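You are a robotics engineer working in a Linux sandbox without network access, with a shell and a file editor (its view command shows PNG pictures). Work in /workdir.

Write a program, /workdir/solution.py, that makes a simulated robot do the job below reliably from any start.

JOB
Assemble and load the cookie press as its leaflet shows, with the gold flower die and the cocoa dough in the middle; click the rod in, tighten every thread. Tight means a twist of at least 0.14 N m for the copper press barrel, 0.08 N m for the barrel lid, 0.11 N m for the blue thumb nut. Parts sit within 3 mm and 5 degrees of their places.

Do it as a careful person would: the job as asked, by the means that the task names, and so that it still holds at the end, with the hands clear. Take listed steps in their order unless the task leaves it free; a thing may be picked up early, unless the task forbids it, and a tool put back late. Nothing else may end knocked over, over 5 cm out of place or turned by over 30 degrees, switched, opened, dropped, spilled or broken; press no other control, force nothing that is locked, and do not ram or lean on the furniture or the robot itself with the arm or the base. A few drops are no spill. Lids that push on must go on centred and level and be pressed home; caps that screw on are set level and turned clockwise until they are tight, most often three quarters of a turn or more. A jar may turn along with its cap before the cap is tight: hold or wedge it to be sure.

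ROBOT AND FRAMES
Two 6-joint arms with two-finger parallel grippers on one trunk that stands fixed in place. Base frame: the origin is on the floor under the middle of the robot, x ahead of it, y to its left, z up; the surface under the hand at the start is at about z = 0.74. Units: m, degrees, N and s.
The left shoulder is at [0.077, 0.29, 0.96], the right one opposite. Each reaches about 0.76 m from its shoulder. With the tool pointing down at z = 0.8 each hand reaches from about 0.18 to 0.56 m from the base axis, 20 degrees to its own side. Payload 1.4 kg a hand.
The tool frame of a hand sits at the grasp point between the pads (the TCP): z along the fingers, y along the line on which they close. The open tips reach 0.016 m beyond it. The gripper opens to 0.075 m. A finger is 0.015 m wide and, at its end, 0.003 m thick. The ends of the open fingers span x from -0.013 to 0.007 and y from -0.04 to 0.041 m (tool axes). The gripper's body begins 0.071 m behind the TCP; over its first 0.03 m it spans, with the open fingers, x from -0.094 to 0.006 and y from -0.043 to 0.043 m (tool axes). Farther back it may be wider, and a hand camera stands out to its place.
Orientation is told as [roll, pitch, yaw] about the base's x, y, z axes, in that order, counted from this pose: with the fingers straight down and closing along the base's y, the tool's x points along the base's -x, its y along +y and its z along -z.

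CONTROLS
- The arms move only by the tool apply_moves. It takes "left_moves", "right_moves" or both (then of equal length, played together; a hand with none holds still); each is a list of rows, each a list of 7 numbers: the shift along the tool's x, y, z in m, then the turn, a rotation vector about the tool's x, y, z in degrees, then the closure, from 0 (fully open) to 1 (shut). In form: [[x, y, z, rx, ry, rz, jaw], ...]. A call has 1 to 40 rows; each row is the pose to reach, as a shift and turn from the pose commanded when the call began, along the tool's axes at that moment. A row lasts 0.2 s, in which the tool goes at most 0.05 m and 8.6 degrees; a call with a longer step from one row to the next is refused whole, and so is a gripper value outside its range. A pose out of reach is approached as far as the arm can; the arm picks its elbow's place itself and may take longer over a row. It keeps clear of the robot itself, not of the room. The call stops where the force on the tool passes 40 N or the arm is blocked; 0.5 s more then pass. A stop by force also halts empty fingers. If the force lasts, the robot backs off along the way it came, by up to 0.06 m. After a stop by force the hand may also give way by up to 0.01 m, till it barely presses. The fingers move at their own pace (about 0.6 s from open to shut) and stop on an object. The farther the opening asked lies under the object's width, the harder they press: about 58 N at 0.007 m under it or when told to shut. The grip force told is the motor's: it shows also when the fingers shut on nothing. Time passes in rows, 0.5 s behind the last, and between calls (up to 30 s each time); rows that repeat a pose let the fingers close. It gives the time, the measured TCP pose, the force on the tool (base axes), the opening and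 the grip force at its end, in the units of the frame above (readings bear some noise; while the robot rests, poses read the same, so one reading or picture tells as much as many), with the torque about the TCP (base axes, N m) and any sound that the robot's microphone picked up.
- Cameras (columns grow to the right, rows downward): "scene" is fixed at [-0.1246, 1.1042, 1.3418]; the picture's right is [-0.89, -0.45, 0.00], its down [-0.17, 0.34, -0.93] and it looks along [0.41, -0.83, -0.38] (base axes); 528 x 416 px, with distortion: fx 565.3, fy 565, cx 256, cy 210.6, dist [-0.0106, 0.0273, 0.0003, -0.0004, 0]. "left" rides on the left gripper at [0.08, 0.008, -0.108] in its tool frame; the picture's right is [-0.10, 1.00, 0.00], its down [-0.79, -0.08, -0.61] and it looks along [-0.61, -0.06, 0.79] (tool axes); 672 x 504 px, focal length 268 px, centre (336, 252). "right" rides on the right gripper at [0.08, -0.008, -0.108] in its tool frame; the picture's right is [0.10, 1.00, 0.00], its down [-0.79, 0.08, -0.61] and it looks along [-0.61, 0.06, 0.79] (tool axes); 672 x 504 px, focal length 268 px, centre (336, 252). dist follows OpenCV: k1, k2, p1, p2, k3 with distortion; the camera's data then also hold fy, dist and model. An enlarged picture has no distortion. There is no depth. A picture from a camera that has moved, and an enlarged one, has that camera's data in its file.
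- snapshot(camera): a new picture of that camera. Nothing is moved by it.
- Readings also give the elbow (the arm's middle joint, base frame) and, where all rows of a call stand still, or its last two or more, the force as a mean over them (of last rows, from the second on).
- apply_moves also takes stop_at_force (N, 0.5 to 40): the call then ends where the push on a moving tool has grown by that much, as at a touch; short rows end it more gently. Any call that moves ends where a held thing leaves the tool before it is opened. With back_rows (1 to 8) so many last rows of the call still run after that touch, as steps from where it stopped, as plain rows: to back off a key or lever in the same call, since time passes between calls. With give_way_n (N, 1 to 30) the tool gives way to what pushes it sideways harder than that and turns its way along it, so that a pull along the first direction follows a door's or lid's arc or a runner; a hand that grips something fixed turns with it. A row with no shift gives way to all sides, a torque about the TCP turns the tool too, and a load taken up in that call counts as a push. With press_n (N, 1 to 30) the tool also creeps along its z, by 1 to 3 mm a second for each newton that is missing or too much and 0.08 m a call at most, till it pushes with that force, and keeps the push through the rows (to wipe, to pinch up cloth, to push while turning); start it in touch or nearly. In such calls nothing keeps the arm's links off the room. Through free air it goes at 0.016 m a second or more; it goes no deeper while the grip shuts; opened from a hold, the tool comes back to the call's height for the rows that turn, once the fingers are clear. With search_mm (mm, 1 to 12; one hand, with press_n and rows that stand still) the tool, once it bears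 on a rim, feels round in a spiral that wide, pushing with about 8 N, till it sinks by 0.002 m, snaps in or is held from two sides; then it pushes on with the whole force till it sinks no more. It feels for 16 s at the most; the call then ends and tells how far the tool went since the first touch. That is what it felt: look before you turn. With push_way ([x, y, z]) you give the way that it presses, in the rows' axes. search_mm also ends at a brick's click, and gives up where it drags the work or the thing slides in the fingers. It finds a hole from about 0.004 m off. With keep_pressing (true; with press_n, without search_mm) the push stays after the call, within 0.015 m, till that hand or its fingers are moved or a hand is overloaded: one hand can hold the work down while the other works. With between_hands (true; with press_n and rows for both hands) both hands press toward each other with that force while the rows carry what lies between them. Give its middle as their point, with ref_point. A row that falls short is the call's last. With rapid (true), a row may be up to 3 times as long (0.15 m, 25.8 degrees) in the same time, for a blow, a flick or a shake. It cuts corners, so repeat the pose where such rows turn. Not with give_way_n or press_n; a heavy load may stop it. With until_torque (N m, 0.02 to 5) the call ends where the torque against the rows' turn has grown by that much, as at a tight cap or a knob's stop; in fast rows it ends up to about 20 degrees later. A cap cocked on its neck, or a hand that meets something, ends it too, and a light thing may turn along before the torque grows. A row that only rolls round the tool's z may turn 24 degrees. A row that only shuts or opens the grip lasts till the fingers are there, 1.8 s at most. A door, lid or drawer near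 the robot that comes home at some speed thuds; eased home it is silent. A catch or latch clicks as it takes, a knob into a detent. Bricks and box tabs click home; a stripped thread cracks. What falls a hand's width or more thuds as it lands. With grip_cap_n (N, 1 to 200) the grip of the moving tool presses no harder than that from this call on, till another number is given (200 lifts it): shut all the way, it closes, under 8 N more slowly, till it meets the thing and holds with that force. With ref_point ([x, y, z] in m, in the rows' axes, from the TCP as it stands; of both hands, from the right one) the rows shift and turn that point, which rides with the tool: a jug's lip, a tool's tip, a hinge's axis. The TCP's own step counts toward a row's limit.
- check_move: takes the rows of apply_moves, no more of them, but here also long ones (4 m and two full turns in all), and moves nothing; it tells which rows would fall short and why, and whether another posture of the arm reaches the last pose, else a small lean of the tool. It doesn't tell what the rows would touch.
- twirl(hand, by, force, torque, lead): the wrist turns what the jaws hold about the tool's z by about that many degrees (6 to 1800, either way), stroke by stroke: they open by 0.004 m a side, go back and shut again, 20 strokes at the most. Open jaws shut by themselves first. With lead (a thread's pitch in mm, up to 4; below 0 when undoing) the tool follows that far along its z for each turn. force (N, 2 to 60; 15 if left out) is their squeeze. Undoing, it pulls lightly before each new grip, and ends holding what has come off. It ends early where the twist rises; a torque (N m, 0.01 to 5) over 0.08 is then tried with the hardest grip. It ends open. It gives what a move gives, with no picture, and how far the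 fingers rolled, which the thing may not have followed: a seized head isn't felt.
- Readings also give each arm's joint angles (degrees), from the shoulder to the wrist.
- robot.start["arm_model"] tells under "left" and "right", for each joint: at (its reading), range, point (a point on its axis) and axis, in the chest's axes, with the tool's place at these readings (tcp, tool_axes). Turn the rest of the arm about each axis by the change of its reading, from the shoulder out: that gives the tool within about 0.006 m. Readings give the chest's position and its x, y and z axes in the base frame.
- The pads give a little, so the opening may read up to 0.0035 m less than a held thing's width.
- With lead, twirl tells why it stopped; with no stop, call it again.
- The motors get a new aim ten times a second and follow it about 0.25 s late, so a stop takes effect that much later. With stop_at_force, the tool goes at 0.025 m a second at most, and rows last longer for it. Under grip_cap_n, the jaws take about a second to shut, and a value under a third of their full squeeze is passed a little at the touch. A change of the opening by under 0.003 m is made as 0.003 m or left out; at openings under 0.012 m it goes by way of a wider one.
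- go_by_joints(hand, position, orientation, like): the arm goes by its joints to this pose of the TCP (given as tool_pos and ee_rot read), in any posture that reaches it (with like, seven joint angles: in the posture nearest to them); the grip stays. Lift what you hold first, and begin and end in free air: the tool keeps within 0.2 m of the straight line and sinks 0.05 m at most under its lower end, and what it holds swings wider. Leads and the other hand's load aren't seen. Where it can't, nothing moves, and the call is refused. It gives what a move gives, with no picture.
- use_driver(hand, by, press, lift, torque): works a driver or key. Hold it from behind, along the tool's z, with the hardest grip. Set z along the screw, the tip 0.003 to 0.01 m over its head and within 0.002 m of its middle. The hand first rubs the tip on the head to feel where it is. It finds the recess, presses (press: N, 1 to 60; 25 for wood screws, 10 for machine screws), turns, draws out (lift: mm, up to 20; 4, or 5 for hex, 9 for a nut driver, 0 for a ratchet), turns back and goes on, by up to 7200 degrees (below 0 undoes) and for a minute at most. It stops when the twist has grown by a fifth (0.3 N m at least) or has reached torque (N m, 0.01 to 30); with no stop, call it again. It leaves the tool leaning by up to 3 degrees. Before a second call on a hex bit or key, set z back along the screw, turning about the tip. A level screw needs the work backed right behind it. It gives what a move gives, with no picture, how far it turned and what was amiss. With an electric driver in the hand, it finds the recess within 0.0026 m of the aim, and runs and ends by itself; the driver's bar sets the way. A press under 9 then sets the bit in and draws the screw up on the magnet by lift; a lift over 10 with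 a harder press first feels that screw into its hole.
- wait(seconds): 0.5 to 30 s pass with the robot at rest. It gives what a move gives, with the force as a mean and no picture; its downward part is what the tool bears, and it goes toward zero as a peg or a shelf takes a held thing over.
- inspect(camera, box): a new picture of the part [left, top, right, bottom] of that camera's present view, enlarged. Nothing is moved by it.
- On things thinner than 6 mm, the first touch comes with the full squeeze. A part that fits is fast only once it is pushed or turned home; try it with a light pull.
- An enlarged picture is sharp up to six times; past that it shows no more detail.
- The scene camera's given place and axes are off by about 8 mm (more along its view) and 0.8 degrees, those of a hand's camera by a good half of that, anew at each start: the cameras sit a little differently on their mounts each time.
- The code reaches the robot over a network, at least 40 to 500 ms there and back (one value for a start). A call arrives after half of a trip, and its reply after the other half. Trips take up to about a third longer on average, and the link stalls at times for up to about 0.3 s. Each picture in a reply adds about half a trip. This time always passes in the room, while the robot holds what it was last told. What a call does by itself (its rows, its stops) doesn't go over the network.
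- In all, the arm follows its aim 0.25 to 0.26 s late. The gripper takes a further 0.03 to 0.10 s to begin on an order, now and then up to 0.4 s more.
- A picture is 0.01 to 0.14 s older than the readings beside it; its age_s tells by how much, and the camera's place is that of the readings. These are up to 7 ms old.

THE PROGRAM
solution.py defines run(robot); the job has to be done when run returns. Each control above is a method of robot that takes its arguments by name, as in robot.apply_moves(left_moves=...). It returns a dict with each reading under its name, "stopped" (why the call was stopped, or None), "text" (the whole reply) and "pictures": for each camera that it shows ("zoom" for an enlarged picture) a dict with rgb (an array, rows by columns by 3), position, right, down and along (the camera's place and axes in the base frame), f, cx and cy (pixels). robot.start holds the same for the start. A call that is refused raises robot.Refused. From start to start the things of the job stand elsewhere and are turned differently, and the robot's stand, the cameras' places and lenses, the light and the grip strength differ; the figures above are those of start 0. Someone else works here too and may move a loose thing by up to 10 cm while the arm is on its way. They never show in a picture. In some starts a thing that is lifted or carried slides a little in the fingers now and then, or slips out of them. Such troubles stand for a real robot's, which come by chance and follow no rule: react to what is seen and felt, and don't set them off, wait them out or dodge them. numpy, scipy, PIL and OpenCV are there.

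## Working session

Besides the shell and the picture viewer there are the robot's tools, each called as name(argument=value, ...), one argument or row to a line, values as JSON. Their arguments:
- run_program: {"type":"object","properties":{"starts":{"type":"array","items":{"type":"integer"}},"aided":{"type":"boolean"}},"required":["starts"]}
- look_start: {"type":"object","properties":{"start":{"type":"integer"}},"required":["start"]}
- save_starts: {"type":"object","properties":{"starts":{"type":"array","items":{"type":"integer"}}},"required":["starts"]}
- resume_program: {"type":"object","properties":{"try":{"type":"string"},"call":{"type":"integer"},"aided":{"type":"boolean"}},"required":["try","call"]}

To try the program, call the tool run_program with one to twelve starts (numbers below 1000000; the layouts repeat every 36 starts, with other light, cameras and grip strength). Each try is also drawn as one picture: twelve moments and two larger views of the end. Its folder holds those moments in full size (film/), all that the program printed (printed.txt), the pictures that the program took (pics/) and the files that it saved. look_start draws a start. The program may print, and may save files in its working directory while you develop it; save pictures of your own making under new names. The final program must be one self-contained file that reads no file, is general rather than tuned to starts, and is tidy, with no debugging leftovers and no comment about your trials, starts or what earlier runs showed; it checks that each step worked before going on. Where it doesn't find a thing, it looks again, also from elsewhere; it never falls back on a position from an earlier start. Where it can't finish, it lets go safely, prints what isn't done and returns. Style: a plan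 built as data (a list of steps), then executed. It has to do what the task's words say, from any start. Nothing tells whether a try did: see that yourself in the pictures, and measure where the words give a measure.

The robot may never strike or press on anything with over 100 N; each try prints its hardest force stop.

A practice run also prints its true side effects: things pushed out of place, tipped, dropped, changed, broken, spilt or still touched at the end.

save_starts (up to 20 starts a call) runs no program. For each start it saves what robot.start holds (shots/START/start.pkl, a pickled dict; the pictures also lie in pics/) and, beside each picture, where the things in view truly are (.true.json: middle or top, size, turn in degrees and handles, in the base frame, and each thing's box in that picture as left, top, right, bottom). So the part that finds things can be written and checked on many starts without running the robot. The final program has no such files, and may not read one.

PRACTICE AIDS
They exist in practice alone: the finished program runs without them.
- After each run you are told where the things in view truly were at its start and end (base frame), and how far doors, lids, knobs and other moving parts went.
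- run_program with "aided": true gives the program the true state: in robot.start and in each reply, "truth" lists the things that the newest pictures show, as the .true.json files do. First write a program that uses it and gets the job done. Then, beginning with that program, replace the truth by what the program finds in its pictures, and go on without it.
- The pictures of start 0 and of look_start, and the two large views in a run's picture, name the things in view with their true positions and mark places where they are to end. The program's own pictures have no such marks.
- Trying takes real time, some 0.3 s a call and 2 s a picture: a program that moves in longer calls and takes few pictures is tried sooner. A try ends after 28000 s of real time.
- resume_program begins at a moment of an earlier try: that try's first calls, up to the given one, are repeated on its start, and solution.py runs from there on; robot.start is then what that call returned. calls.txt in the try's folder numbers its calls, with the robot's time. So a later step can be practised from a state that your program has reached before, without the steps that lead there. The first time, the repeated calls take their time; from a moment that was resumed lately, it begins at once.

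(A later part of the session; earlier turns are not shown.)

run_program(
  starts=[220,221,222,223,224,225,226,227,228,229,230,255],
)

```text
start 220: the program ran to its end; ended at 1319 s after 860 calls; force stops 0; side effects: none; picture: runs/135_start220/film.png
truly, at the start (base frame, m): cookie press foot middle [0.404, 0.074, 0.756], turned -175.0 degrees; flower die middle [0.396, 0.369, 0.763], turned -91.0 degrees; honey dough round middle [0.366, -0.102, 0.759], turned -101.0 degrees; cocoa dough round middle [0.312, -0.056, 0.759], turned -101.0 degrees; honey dough round middle [0.299, -0.126, 0.759], turned -101.0 degrees; press piston middle [0.515, 0.087, 0.753], turned -83.0 degrees; press handle middle [0.604, -0.112, 0.746], turned -19.0 degrees; copper press barrel middle [0.53, 0.21, 0.765], turned 46.0 degrees; piston rod middle [0.561, -0.018, 0.795], turned -83.0 degrees; barrel lid middle [0.312, 0.196, 0.751], turned -14.0 degrees; blue thumb nut middle [0.42, 0.178, 0.748], turned 113.0 degrees; dough plate middle [0.326, -0.094, 0.746], turned -101.0 degrees; star die middle [0.316, 0.37, 0.763], turned -91.0 degrees; die holder middle [0.396, 0.369, 0.75], turned -91.0 degrees; ribbon die middle [0.476, 0.369, 0.763], turned -91.0 degrees; rod holder middle [0.561, -0.018, 0.756], turned -83.0 degrees
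truly, at the end (base frame, m): cookie press foot middle [0.376, 0.277, 0.756], turned 166.0 degrees; flower die middle [0.376, 0.277, 0.76], turned -110.0 degrees; press piston middle [0.376, 0.276, 0.861], turned -84.0 degrees; press handle middle [0.376, 0.276, 0.937], turned 100.0 degrees; copper press barrel middle [0.376, 0.277, 0.82], turned 76.0 degrees; piston rod middle [0.376, 0.276, 0.906], turned -80.0 degrees; barrel lid middle [0.376, 0.277, 0.876], turned -16.0 degrees; blue thumb nut middle [0.376, 0.276, 0.952], turned 97.0 degrees; star die middle [0.316, 0.37, 0.763], turned -91.0 degrees; die holder middle [0.396, 0.369, 0.75], turned -91.0 degrees; ribbon die middle [0.476, 0.369, 0.763], turned -91.0 degrees; sugar bee middle [0.495, 0.51, 0.764], turned 0.0 degrees; sugar flower middle [0.495, 0.555, 0.762], turned 0.0 degrees; sugar bee middle [0.495, 0.6, 0.764], turned 0.0 degrees; sugar flower middle [0.495, 0.645, 0.762], turned 0.0 degrees; pick holder middle [0.495, 0.645, 0.752], turned -90.0 degrees
The cookie press is assembled and loaded.

start 221: the program ran to its end; ended at 1253 s after 913 calls; force stops 0; side effects: none; picture: runs/135_start221/film.png
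truly, at the start (base frame, m): cookie press foot middle [0.572, -0.137, 0.756], turned 54.0 degrees; flower die middle [0.422, 0.176, 0.763], turned -100.0 degrees; honey dough round middle [0.376, -0.182, 0.759], turned -90.0 degrees; cocoa dough round middle [0.314, -0.146, 0.759], turned -90.0 degrees; honey dough round middle [0.314, -0.218, 0.759], turned -90.0 degrees; press piston middle [0.393, 0.036, 0.753], turned -57.0 degrees; press handle middle [0.589, -0.022, 0.746], turned -66.0 degrees; copper press barrel middle [0.44, 0.325, 0.765], turned 8.0 degrees; piston rod middle [0.456, -0.044, 0.795], turned -87.0 degrees; barrel lid middle [0.229, 0.016, 0.751], turned -57.0 degrees; blue thumb nut middle [0.213, -0.199, 0.748], turned 65.0 degrees; sugar bee middle [0.495, 0.41, 0.764], turned 0.0 degrees; sugar flower middle [0.495, 0.455, 0.762], turned 0.0 degrees; dough plate middle [0.335, -0.182, 0.746], turned -90.0 degrees; star die middle [0.343, 0.19, 0.763], turned -100.0 degrees; sugar flower middle [0.495, 0.545, 0.762], turned 0.0 degrees
truly, at the end (base frame, m): cookie press foot middle [0.312, 0.347, 0.756], turned 148.0 degrees; press piston middle [0.313, 0.347, 0.861], turned -77.0 degrees; press handle middle [0.313, 0.347, 0.937], turned -54.0 degrees; copper press barrel middle [0.312, 0.347, 0.82], turned -68.0 degrees; piston rod middle [0.313, 0.347, 0.906], turned -55.0 degrees; barrel lid middle [0.312, 0.347, 0.876], turned -88.0 degrees; blue thumb nut middle [0.313, 0.347, 0.952], turned 110.0 degrees; sugar bee middle [0.495, 0.41, 0.764], turned 0.0 degrees; sugar flower middle [0.495, 0.455, 0.762], turned 0.0 degrees; sugar bee middle [0.495, 0.5, 0.764], turned 0.0 degrees; star die middle [0.343, 0.19, 0.763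], turned -100.0 degrees; sugar flower middle [0.495, 0.545, 0.762], turned 0.0 degrees; dough plate middle [0.335, -0.182, 0.746], turned -90.0 degrees; pick holder middle [0.495, 0.545, 0.752], turned -90.0 degrees; sugar bee middle [0.495, 0.59, 0.764], turned 0.0 degrees; die holder middle [0.422, 0.176, 0.75], turned -100.0 degrees
insert nut: the nut is not where it was
The cookie press is assembled and loaded.

start 222: the program ran to its end; ended at 1210 s after 908 calls; force stops 0; side effects: none; picture: runs/135_start222/film.png
truly, at the start (base frame, m): cookie press foot middle [0.444, 0.049, 0.756], turned 152.0 degrees; flower die middle [0.452, 0.28, 0.763], turned -88.0 degrees; honey dough round middle [0.447, -0.124, 0.759], turned -101.0 degrees; cocoa dough round middle [0.393, -0.078, 0.759], turned -101.0 degrees; honey dough round middle [0.38, -0.148, 0.759], turned -101.0 degrees; press piston middle [0.466, 0.383, 0.753], turned -42.0 degrees; press handle middle [0.635, -0.172, 0.746], turned -93.0 degrees; copper press barrel middle [0.609, 0.048, 0.765], turned -64.0 degrees; piston rod middle [0.573, -0.053, 0.795], turned -88.0 degrees; barrel lid middle [0.552, 0.177, 0.751], turned -43.0 degrees; blue thumb nut middle [0.407, 0.2, 0.748], turned -99.0 degrees; dough plate middle [0.406, -0.117, 0.746], turned -101.0 degrees; star die middle [0.372, 0.277, 0.763], turned -88.0 degrees; die holder middle [0.452, 0.28, 0.75], turned -88.0 degrees; sugar bee middle [0.545, 0.46, 0.764], turned 0.0 degrees; sugar flower middle [0.545, 0.505, 0.762], turned 0.0 degrees
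truly, at the end (base frame, m): cookie press foot middle [0.34, 0.351, 0.756], turned -121.0 degrees; flower die middle [0.34, 0.35, 0.76], turned -51.0 degrees; honey dough round middle [0.338, 0.35, 0.833], turned -39.0 degrees; press piston middle [0.34, 0.35, 0.861], turned -32.0 degrees; press handle middle [0.34, 0.35, 0.937], turned -51.0 degrees; copper press barrel middle [0.34, 0.351, 0.82], turned -63.0 degrees; piston rod middle [0.34, 0.35, 0.906], turned -50.0 degrees; barrel lid middle [0.34, 0.351, 0.876], turned -12.0 degrees; blue thumb nut middle [0.34, 0.35, 0.952], turned -71.0 degrees; star die middle [0.372, 0.277, 0.763], turned -88.0 degrees; die holder middle [0.452, 0.28, 0.75], turned -88.0 degrees; sugar bee middle [0.545, 0.46, 0.764], turned 0.0 degrees; sugar flower middle [0.545, 0.505, 0.762], turned 0.0 degrees; ribbon die middle [0.532, 0.283, 0.763], turned -88.0 degrees; sugar flower middle [0.545, 0.595, 0.762], turned 0.0 degrees; pick holder middle [0.545, 0.595, 0.752], turned -90.0 degrees
The cookie press is assembled and loaded.

start 223: the program ran to its end; ended at 1359 s after 635 calls; force stops 0; side effects: none; picture: runs/135_start223/film.png
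truly, at the start (base frame, m): cookie press foot middle [0.458, 0.019, 0.756], turned -114.0 degrees; flower die middle [0.435, 0.272, 0.763], turned -90.0 degrees; honey dough round middle [0.397, -0.141, 0.759], turned -89.0 degrees; cocoa dough round middle [0.335, -0.107, 0.759], turned -89.0 degrees; honey dough round middle [0.336, -0.178, 0.759], turned -89.0 degrees; press piston middle [0.548, 0.385, 0.753], turned 41.0 degrees; press handle middle [0.559, -0.202, 0.746], turned -33.0 degrees; copper press barrel middle [0.446, 0.186, 0.765], turned 21.0 degrees; piston rod middle [0.57, -0.072, 0.795], turned -72.0 degrees; barrel lid middle [0.331, 0.014, 0.751], turned 71.0 degrees; blue thumb nut middle [0.338, 0.097, 0.748], turned -56.0 degrees; star die middle [0.355, 0.272, 0.763], turned -90.0 degrees; dough plate middle [0.356, -0.142, 0.746], turned -89.0 degrees; die holder middle [0.435, 0.272, 0.75], turned -90.0 degrees; sugar bee middle [0.545, 0.46, 0.764], turned 0.0 degrees; sugar flower middle [0.545, 0.505, 0.762], turned 0.0 degrees
truly, at the end (base frame, m): cookie press foot middle [0.339, 0.184, 0.756], turned -130.0 degrees; press handle middle [0.559, -0.202, 0.746], turned -33.0 degrees; copper press barrel middle [0.339, 0.184, 0.82], turned 77.0 degrees; piston rod middle [0.57, -0.072, 0.795], turned -72.0 degrees; barrel lid middle [0.331, 0.014, 0.751], turned 71.0 degrees; blue thumb nut middle [0.338, 0.097, 0.748], turned -56.0 degrees; die holder middle [0.435, 0.272, 0.75], turned -90.0 degrees; dough plate middle [0.356, -0.142, 0.746], turned -89.0 degrees; pick holder middle [0.545, 0.595, 0.752], turned -90.0 degrees
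insert honey: the dough has caught on the barrel's rim
insert honey: the honey is not where it was
insert honey: the honey is not where a hand can get at it
insert honey: the honey is not where a hand can get at it
insert honey: the honey is not where a hand can get at it
insert honey: the honey is not to be seen anywhere
insert honey: the honey is not where a hand can get at it
insert honey: the honey is not where a hand can get at it
insert honey: the honey is not where a hand can get at it
insert honey: the honey is not where a hand can get at it
Stopped: the honey is not where a hand can get at it. Not done: insert honey, insert piston, insert rod, click rod, insert lid, screw lid, inspect rod, insert handle, insert nut, screw nut, leave press

start 224: the program ran to its end; ended at 1292 s after 963 calls; force stops 0; side effects: none; picture: runs/135_start224/film.png
truly, at the start (base frame, m): cookie press foot middle [0.473, 0.13, 0.756], turned 169.0 degrees; flower die middle [0.461, 0.271, 0.763], turned -76.0 degrees; honey dough round middle [0.458, -0.05, 0.759], turned -101.0 degrees; cocoa dough round middle [0.404, -0.003, 0.759], turned -101.0 degrees; honey dough round middle [0.391, -0.073, 0.759], turned -101.0 degrees; press piston middle [0.354, 0.168, 0.753], turned 146.0 degrees; press handle middle [0.578, 0.109, 0.746], turned -42.0 degrees; copper press barrel middle [0.659, 0.335, 0.765], turned -100.0 degrees; piston rod middle [0.573, 0.015, 0.795], turned -85.0 degrees; barrel lid middle [0.381, 0.377, 0.751], turned 170.0 degrees; blue thumb nut middle [0.566, -0.15, 0.748], turned 143.0 degrees; dough plate middle [0.418, -0.042, 0.746], turned -101.0 degrees; star die middle [0.383, 0.252, 0.763], turned -76.0 degrees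; die holder middle [0.461, 0.271, 0.75], turned -76.0 degrees; ribbon die middle [0.539, 0.291, 0.763], turned -76.0 degrees; sugar bee middle [0.595, 0.51, 0.764], turned 0.0 degrees
truly, at the end (base frame, m): cookie press foot middle [0.368, 0.333, 0.756], turned -89.0 degrees; flower die middle [0.368, 0.334, 0.76], turned -64.0 degrees; honey dough round middle [0.366, 0.333, 0.833], turned 47.0 degrees; cocoa dough round middle [0.367, 0.333, 0.804], turned -43.0 degrees; press piston middle [0.369, 0.333, 0.861], turned 143.0 degrees; press handle middle [0.369, 0.333, 0.937], turned -2.0 degrees; copper press barrel middle [0.368, 0.333, 0.82], turned -67.0 degrees; piston rod middle [0.369, 0.333, 0.906], turned -92.0 degrees; barrel lid middle [0.368, 0.333, 0.876], turned 156.0 degrees; blue thumb nut middle [0.369, 0.333, 0.952], turned -15.0 degrees; star die middle [0.383, 0.252, 0.763], turned -76.0 degrees; die holder middle [0.461, 0.271, 0.75], turned -76.0 degrees; ribbon die middle [0.539, 0.291, 0.763], turned -76.0 degrees; sugar bee middle [0.595, 0.51, 0.764], turned 0.0 degrees; sugar flower middle [0.595, 0.555, 0.762], turned 0.0 degrees; sugar bee middle [0.595, 0.6, 0.764], turned 0.0 degrees
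The cookie press is assembled and loaded.

start 225: the program ran to its end; ended at 1791 s after 1083 calls; force stops 0; side effects: none; picture: runs/135_start225/film.png
truly, at the start (base frame, m): cookie press foot middle [0.368, 0.166, 0.756], turned -114.0 degrees; flower die middle [0.462, 0.36, 0.763], turned -58.0 degrees; honey dough round middle [0.415, -0.07, 0.759], turned -77.0 degrees; cocoa dough round middle [0.347, -0.048, 0.759], turned -77.0 degrees; honey dough round middle [0.363, -0.118, 0.759], turned -77.0 degrees; press piston middle [0.63, 0.109, 0.753], turned -19.0 degrees; press handle middle [0.563, -0.132, 0.746], turned 37.0 degrees; copper press barrel middle [0.583, 0.207, 0.765], turned 150.0 degrees; piston rod middle [0.591, -0.027, 0.795], turned -69.0 degrees; barrel lid middle [0.538, 0.08, 0.751], turned -115.0 degrees; blue thumb nut middle [0.3, 0.26, 0.748], turned -131.0 degrees; star die middle [0.394, 0.317, 0.763], turned -58.0 degrees; die holder middle [0.462, 0.36, 0.75], turned -58.0 degrees; ribbon die middle [0.529, 0.403, 0.763], turned -58.0 degrees; dough plate middle [0.375, -0.079, 0.746], turned -77.0 degrees; rod holder middle [0.591, -0.027, 0.756], turned -69.0 degrees
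truly, at the end (base frame, m): cookie press foot middle [0.34, 0.179, 0.756], turned -122.0 degrees; flower die middle [0.339, 0.18, 0.76], turned -98.0 degrees; honey dough round middle [0.341, 0.179, 0.833], turned -58.0 degrees; press piston middle [0.341, 0.178, 0.861], turned -36.0 degrees; press handle middle [0.341, 0.179, 0.937], turned -60.0 degrees; copper press barrel middle [0.34, 0.179, 0.82], turned 47.0 degrees; piston rod middle [0.341, 0.178, 0.906], turned -62.0 degrees; barrel lid middle [0.34, 0.179, 0.876], turned -114.0 degrees; blue thumb nut middle [0.341, 0.178, 0.952], turned 83.0 degrees; star die middle [0.394, 0.317, 0.763], turned -58.0 degrees; die holder middle [0.462, 0.36, 0.75], turned -58.0 degrees; ribbon die middle [0.529, 0.403, 0.763], turned -58.0 degrees; sugar bee middle [0.545, 0.51, 0.764], turned 0.0 degrees; sugar flower middle [0.545, 0.555, 0.762], turned 0.0 degrees; sugar bee middle [0.545, 0.6, 0.764], turned 0.0 degrees; sugar flower middle [0.545, 0.645, 0.762], turned 0.0 degrees
screw nut: the rod slips in the fingers
The cookie press is assembled and loaded.

start 226: the program ran to its end; ended at 1218 s after 940 calls; force stops 0; side effects: none; picture: runs/135_start226/film.png
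truly, at the start (base frame, m): cookie press foot middle [0.572, 0.155, 0.756], turned 82.0 degrees; flower die middle [0.491, 0.308, 0.763], turned -88.0 degrees; honey dough round middle [0.431, -0.045, 0.759], turned -95.0 degrees; cocoa dough round middle [0.373, -0.004, 0.759], turned -95.0 degrees; honey dough round middle [0.367, -0.075, 0.759], turned -95.0 degrees; press piston middle [0.322, 0.168, 0.753], turned -61.0 degrees; press handle middle [0.54, -0.103, 0.746], turned 147.0 degrees; copper press barrel middle [0.291, 0.332, 0.765], turned -100.0 degrees; piston rod middle [0.565, -0.013, 0.795], turned -95.0 degrees; barrel lid middle [0.411, 0.15, 0.751], turned -38.0 degrees; blue thumb nut middle [0.268, 0.029, 0.748], turned -115.0 degrees; star die middle [0.411, 0.305, 0.763], turned -88.0 degrees; dough plate middle [0.39, -0.041, 0.746], turned -95.0 degrees; die holder middle [0.491, 0.308, 0.75], turned -88.0 degrees; ribbon die middle [0.571, 0.311, 0.763], turned -88.0 degrees; rod holder middle [0.565, -0.013, 0.756], turned -95.0 degrees
truly, at the end (base frame, m): cookie press foot middle [0.324, 0.198, 0.756], turned 70.0 degrees; flower die middle [0.325, 0.197, 0.76], turned -150.0 degrees; press piston middle [0.325, 0.198, 0.861], turned -44.0 degrees; press handle middle [0.325, 0.198, 0.937], turned 129.0 degrees; copper press barrel middle [0.324, 0.198, 0.82], turned 55.0 degrees; piston rod middle [0.325, 0.198, 0.906], turned -55.0 degrees; barrel lid middle [0.324, 0.198, 0.876], turned -70.0 degrees; blue thumb nut middle [0.325, 0.198, 0.952], turned -79.0 degrees; star die middle [0.411, 0.305, 0.763], turned -88.0 degrees; die holder middle [0.491, 0.308, 0.75], turned -88.0 degrees; ribbon die middle [0.571,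 0.311, 0.763], turned -88.0 degrees; dough plate middle [0.39, -0.041, 0.746], turned -95.0 degrees
The cookie press is assembled and loaded.

start 227: the program ran to its end; ended at 1416 s after 885 calls; force stops 0; side effects: none; picture: runs/135_start227/film.png
truly, at the start (base frame, m): cookie press foot middle [0.304, 0.153, 0.756], turned -156.0 degrees; flower die middle [0.49, 0.291, 0.763], turned -88.0 degrees; honey dough round middle [0.424, -0.103, 0.759], turned -92.0 degrees; cocoa dough round middle [0.363, -0.065, 0.759], turned -92.0 degrees; honey dough round middle [0.361, -0.136, 0.759], turned -92.0 degrees; press piston middle [0.405, 0.209, 0.753], turned 45.0 degrees; press handle middle [0.569, -0.204, 0.746], turned 160.0 degrees; copper press barrel middle [0.59, 0.002, 0.765], turned -46.0 degrees; piston rod middle [0.528, -0.114, 0.795], turned -80.0 degrees; barrel lid middle [0.568, 0.127, 0.751], turned 45.0 degrees; blue thumb nut middle [0.443, 0.057, 0.748], turned -53.0 degrees; dough plate middle [0.383, -0.102, 0.746], turned -92.0 degrees; star die middle [0.41, 0.289, 0.763], turned -88.0 degrees; rod holder middle [0.528, -0.114, 0.756], turned -80.0 degrees; die holder middle [0.49, 0.291, 0.75], turned -88.0 degrees; ribbon die middle [0.57, 0.294, 0.763], turned -88.0 degrees
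truly, at the end (base frame, m): cookie press foot middle [0.322, 0.159, 0.756], turned -157.0 degrees; flower die middle [0.323, 0.16, 0.76], turned -122.0 degrees; press piston middle [0.323, 0.159, 0.861], turned 43.0 degrees; press handle middle [0.323, 0.159, 0.937], turned -52.0 degrees; copper press barrel middle [0.322, 0.159, 0.82], turned 46.0 degrees; piston rod middle [0.323, 0.159, 0.906], turned -51.0 degrees; barrel lid middle [0.322, 0.159, 0.876], turned 28.0 degrees; blue thumb nut middle [0.323, 0.159, 0.952], turned -71.0 degrees; star die middle [0.41, 0.289, 0.763], turned -88.0 degrees; die holder middle [0.49, 0.291, 0.75], turned -88.0 degrees; sugar bee middle [0.545, 0.46, 0.764], turned 0.0 degrees; ribbon die middle [0.57, 0.294, 0.763], turned -88.0 degrees; dough plate middle [0.383, -0.102, 0.746], turned -92.0 degrees; pick holder middle [0.545, 0.595, 0.752], turned -90.0 degrees; rod holder middle [0.525, -0.116, 0.756], turned -80.0 degrees; honey-topped comb cake middle [0.63, 0.536, 0.756], turned -90.0 degrees
insert cocoa: the left arm was stopped: stopped in row 13 (left hand): the held thing left the tool; the commanded pose is now the measured one
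The cookie press is assembled and loaded.

start 228: the program ran to its end; ended at 1546 s after 923 calls; force stops 0; side effects: none; picture: runs/135_start228/film.png
truly, at the start (base frame, m): cookie press foot middle [0.453, 0.105, 0.756], turned 10.0 degrees; flower die middle [0.471, 0.326, 0.763], turned -89.0 degrees; honey dough round middle [0.442, -0.085, 0.759], turned -90.0 degrees; cocoa dough round middle [0.381, -0.049, 0.759], turned -90.0 degrees; honey dough round middle [0.381, -0.121, 0.759], turned -90.0 degrees; press piston middle [0.478, 0.211, 0.753], turned 72.0 degrees; press handle middle [0.349, 0.063, 0.746], turned -128.0 degrees; copper press barrel middle [0.661, 0.308, 0.765], turned 62.0 degrees; piston rod middle [0.555, 0.026, 0.795], turned -78.0 degrees; barrel lid middle [0.522, 0.415, 0.751], turned 19.0 degrees; blue thumb nut middle [0.626, 0.094, 0.748], turned 4.0 degrees; star die middle [0.391, 0.324, 0.763], turned -89.0 degrees; die holder middle [0.471, 0.326, 0.75], turned -89.0 degrees; ribbon die middle [0.551, 0.328, 0.763], turned -89.0 degrees; sugar bee middle [0.595, 0.51, 0.764], turned 0.0 degrees; sugar flower middle [0.595, 0.555, 0.762], turned 0.0 degrees
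truly, at the end (base frame, m): honey dough round middle [0.363, 0.234, 0.833], turned -65.0 degrees; cocoa dough round middle [0.365, 0.234, 0.804], turned -21.0 degrees; press piston middle [0.365, 0.233, 0.861], turned 3.0 degrees; press handle middle [0.365, 0.233, 0.937], turned -83.0 degrees; piston rod middle [0.365, 0.233, 0.906], turned -83.0 degrees; barrel lid middle [0.365, 0.234, 0.876], turned -14.0 degrees; blue thumb nut middle [0.365, 0.233, 0.952], turned -14.0 degrees; star die middle [0.391, 0.324, 0.763], turned -89.0 degrees; die holder middle [0.471, 0.326, 0.75], turned -89.0 degrees; sugar bee middle [0.595, 0.51, 0.764], turned 0.0 degrees; sugar flower middle [0.595, 0.555, 0.762], turned 0.0 degrees; dough plate middle [0.401, -0.085, 0.746], turned -90.0 degrees; sugar bee middle [0.595, 0.6, 0.764], turned 0.0 degrees; sugar flower middle [0.595, 0.645, 0.762], turned 0.0 degrees
insert cocoa: the left arm was stopped: stopped in row 7 (left hand): the held thing left the tool; the commanded pose is now the measured one
insert cocoa: the cocoa is not where it was
insert cocoa: the cocoa lies another way than was thought
The cookie press is assembled and loaded.

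start 229: the program ran to its end; ended at 411 s after 262 calls; force stops 0; side effects: cp dough1 broken; picture: runs/135_start229/film.png
truly, at the start (base frame, m): cookie press foot middle [0.417, 0.039, 0.756], turned -88.0 degrees; flower die middle [0.383, 0.265, 0.763], turned -60.0 degrees; honey dough round middle [0.347, -0.103, 0.759], turned -87.0 degrees; cocoa dough round middle [0.284, -0.071, 0.759], turned -87.0 degrees; honey dough round middle [0.287, -0.142, 0.759], turned -87.0 degrees; press piston middle [0.494, 0.088, 0.753], turned 89.0 degrees; press handle middle [0.549, -0.131, 0.746], turned -114.0 degrees; copper press barrel middle [0.574, 0.094, 0.765], turned -48.0 degrees; piston rod middle [0.54, -0.024, 0.795], turned -111.0 degrees; barrel lid middle [0.339, 0.128, 0.751], turned -177.0 degrees; blue thumb nut middle [0.296, 0.022, 0.748], turned -128.0 degrees; star die middle [0.314, 0.225, 0.763], turned -60.0 degrees; dough plate middle [0.306, -0.105, 0.746], turned -87.0 degrees; die holder middle [0.383, 0.265, 0.75], turned -60.0 degrees; ribbon die middle [0.452, 0.305, 0.763], turned -60.0 degrees; rod holder middle [0.54, -0.024, 0.756], turned -111.0 degrees
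truly, at the end (base frame, m): cookie press foot middle [0.334, 0.34, 0.756], turned -128.0 degrees; flower die middle [0.333, 0.34, 0.76], turned -100.0 degrees; honey dough round middle [-10.75, -0.35, -59.985], turned -28.0 degrees; cocoa dough round middle [0.284, -0.071, 0.759], turned -87.0 degrees; honey dough round middle [0.287, -0.142, 0.759], turned -87.0 degrees; press piston middle [0.494, 0.088, 0.753], turned 89.0 degrees; press handle middle [0.549, -0.131, 0.746], turned -114.0 degrees; copper press barrel middle [0.334, 0.34, 0.82], turned 36.0 degrees; piston rod middle [0.54, -0.024, 0.795], turned -111.0 degrees; barrel lid middle [0.339, 0.128, 0.751], turned -177.0 degrees; blue thumb nut middle [0.296, 0.022, 0.748], turned -128.0 degrees; ribbon die middle [0.452, 0.305, 0.763], turned -60.0 degrees; star die middle [0.314, 0.225, 0.763], turned -60.0 degrees; die holder middle [0.383, 0.265, 0.75], turned -60.0 degrees; sugar bee middle [0.495, 0.46, 0.764], turned 0.0 degrees; sugar flower middle [0.495, 0.505, 0.762], turned 0.0 degrees
Stopped: something has broken. Not done: insert honey, insert cocoa, insert honey, insert piston, insert rod, click rod, insert lid, screw lid, inspect rod, insert handle, insert nut, screw nut, leave press

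start 230: the program ran to its end; ended at 1730 s after 1092 calls; force stops 0; side effects: none; picture: runs/135_start230/film.png
truly, at the start (base frame, m): cookie press foot middle [0.288, 0.029, 0.756], turned 7.0 degrees; flower die middle [0.406, 0.233, 0.763], turned -98.0 degrees; honey dough round middle [0.359, -0.205, 0.759], turned -96.0 degrees; cocoa dough round middle [0.301, -0.163, 0.759], turned -96.0 degrees; honey dough round middle [0.294, -0.234, 0.759], turned -96.0 degrees; press piston middle [0.236, 0.188, 0.753], turned 40.0 degrees; press handle middle [0.499, -0.176, 0.746], turned 154.0 degrees; copper press barrel middle [0.398, 0.015, 0.765], turned 82.0 degrees; piston rod middle [0.54, -0.081, 0.795], turned -63.0 degrees; barrel lid middle [0.505, 0.107, 0.751], turned 126.0 degrees; blue thumb nut middle [0.327, -0.046, 0.748], turned 175.0 degrees; dough plate middle [0.318, -0.2, 0.746], turned -96.0 degrees; star die middle [0.327, 0.244, 0.763], turned -98.0 degrees; die holder middle [0.406, 0.233, 0.75], turned -98.0 degrees; rod holder middle [0.54, -0.081, 0.756], turned -63.0 degrees; ribbon die middle [0.485, 0.222, 0.763], turned -98.0 degrees
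truly, at the end (base frame, m): cookie press foot middle [0.364, 0.321, 0.756], turned 88.0 degrees; flower die middle [0.364, 0.321, 0.76], turned -58.0 degrees; press piston middle [0.364, 0.321, 0.861], turned 48.0 degrees; press handle middle [0.364, 0.322, 0.937], turned -53.0 degrees; copper press barrel middle [0.364, 0.321, 0.82], turned 77.0 degrees; piston rod middle [0.364, 0.321, 0.906], turned -52.0 degrees; barrel lid middle [0.364, 0.321, 0.876], turned 155.0 degrees; blue thumb nut middle [0.364, 0.321, 0.952], turned 142.0 degrees; star die middle [0.327, 0.244, 0.763], turned -98.0 degrees; sugar bee middle [0.495, 0.41, 0.764], turned 0.0 degrees; sugar flower middle [0.495, 0.455, 0.762], turned 0.0 degrees; sugar bee middle [0.495, 0.5, 0.764], turned 0.0 degrees; die holder middle [0.406, 0.233, 0.75], turned -98.0 degrees; dough plate middle [0.318, -0.2, 0.746], turned -96.0 degrees; sugar flower middle [0.495, 0.545, 0.762], turned 0.0 degrees; pick holder middle [0.495, 0.545, 0.752], turned -90.0 degrees
stand foot: the foot is not where it was
insert honey: the left arm was stopped: stopped in row 7 (left hand): the held thing left the tool; the commanded pose is now the measured one
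insert honey: the honey is not where it was
screw nut: the rod slips in the fingers
The cookie press is assembled and loaded.

start 255: the program ran to its end; ended at 1322 s after 946 calls; force stops 0; side effects: none; picture: runs/135_start255/film.png
truly, at the start (base frame, m): cookie press foot middle [0.469, 0.137, 0.756], turned 152.0 degrees; flower die middle [0.485, 0.322, 0.763], turned -90.0 degrees; honey dough round middle [0.497, -0.088, 0.759], turned -91.0 degrees; cocoa dough round middle [0.436, -0.051, 0.759], turned -91.0 degrees; honey dough round middle [0.435, -0.122, 0.759], turned -91.0 degrees; press piston middle [0.423, 0.422, 0.753], turned -57.0 degrees; press handle middle [0.675, 0.021, 0.746], turned 65.0 degrees; copper press barrel middle [0.598, 0.19, 0.765], turned -47.0 degrees; piston rod middle [0.588, -0.04, 0.795], turned -88.0 degrees; barrel lid middle [0.37, 0.24, 0.751], turned 87.0 degrees; blue thumb nut middle [0.482, 0.036, 0.748], turned 32.0 degrees; dough plate middle [0.456, -0.087, 0.746], turned -91.0 degrees; star die middle [0.405, 0.322, 0.763], turned -90.0 degrees; rod holder middle [0.588, -0.04, 0.756], turned -88.0 degrees; die holder middle [0.485, 0.322, 0.75], turned -90.0 degrees; sugar bee middle [0.595, 0.51, 0.764], turned 0.0 degrees
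truly, at the end (base frame, m): cookie press foot middle [0.362, 0.145, 0.756], turned 146.0 degrees; flower die middle [0.363, 0.145, 0.76], turned -119.0 degrees; honey dough round middle [0.362, 0.143, 0.833], turned -81.0 degrees; cocoa dough round middle [0.361, 0.145, 0.804], turned -77.0 degrees; honey dough round middle [0.363, 0.146, 0.775], turned -73.0 degrees; press piston middle [0.363, 0.144, 0.861], turned -92.0 degrees; press handle middle [0.363, 0.144, 0.937], turned -66.0 degrees; copper press barrel middle [0.362, 0.145, 0.82], turned 60.0 degrees; piston rod middle [0.363, 0.144, 0.906], turned -67.0 degrees; barrel lid middle [0.362, 0.145, 0.876], turned 25.0 degrees; blue thumb nut middle [0.363, 0.144, 0.952], turned 14.0 degrees; star die middle [0.405, 0.322, 0.763], turned -90.0 degrees; die holder middle [0.485, 0.322, 0.75], turned -90.0 degrees; ribbon die middle [0.565, 0.322, 0.763], turned -90.0 degrees; sugar flower middle [0.595, 0.555, 0.762], turned 0.0 degrees; dough plate middle [0.456, -0.087, 0.746], turned -91.0 degrees
insert cocoa: the cocoa is not where it was
The cookie press is assembled and loaded.
```

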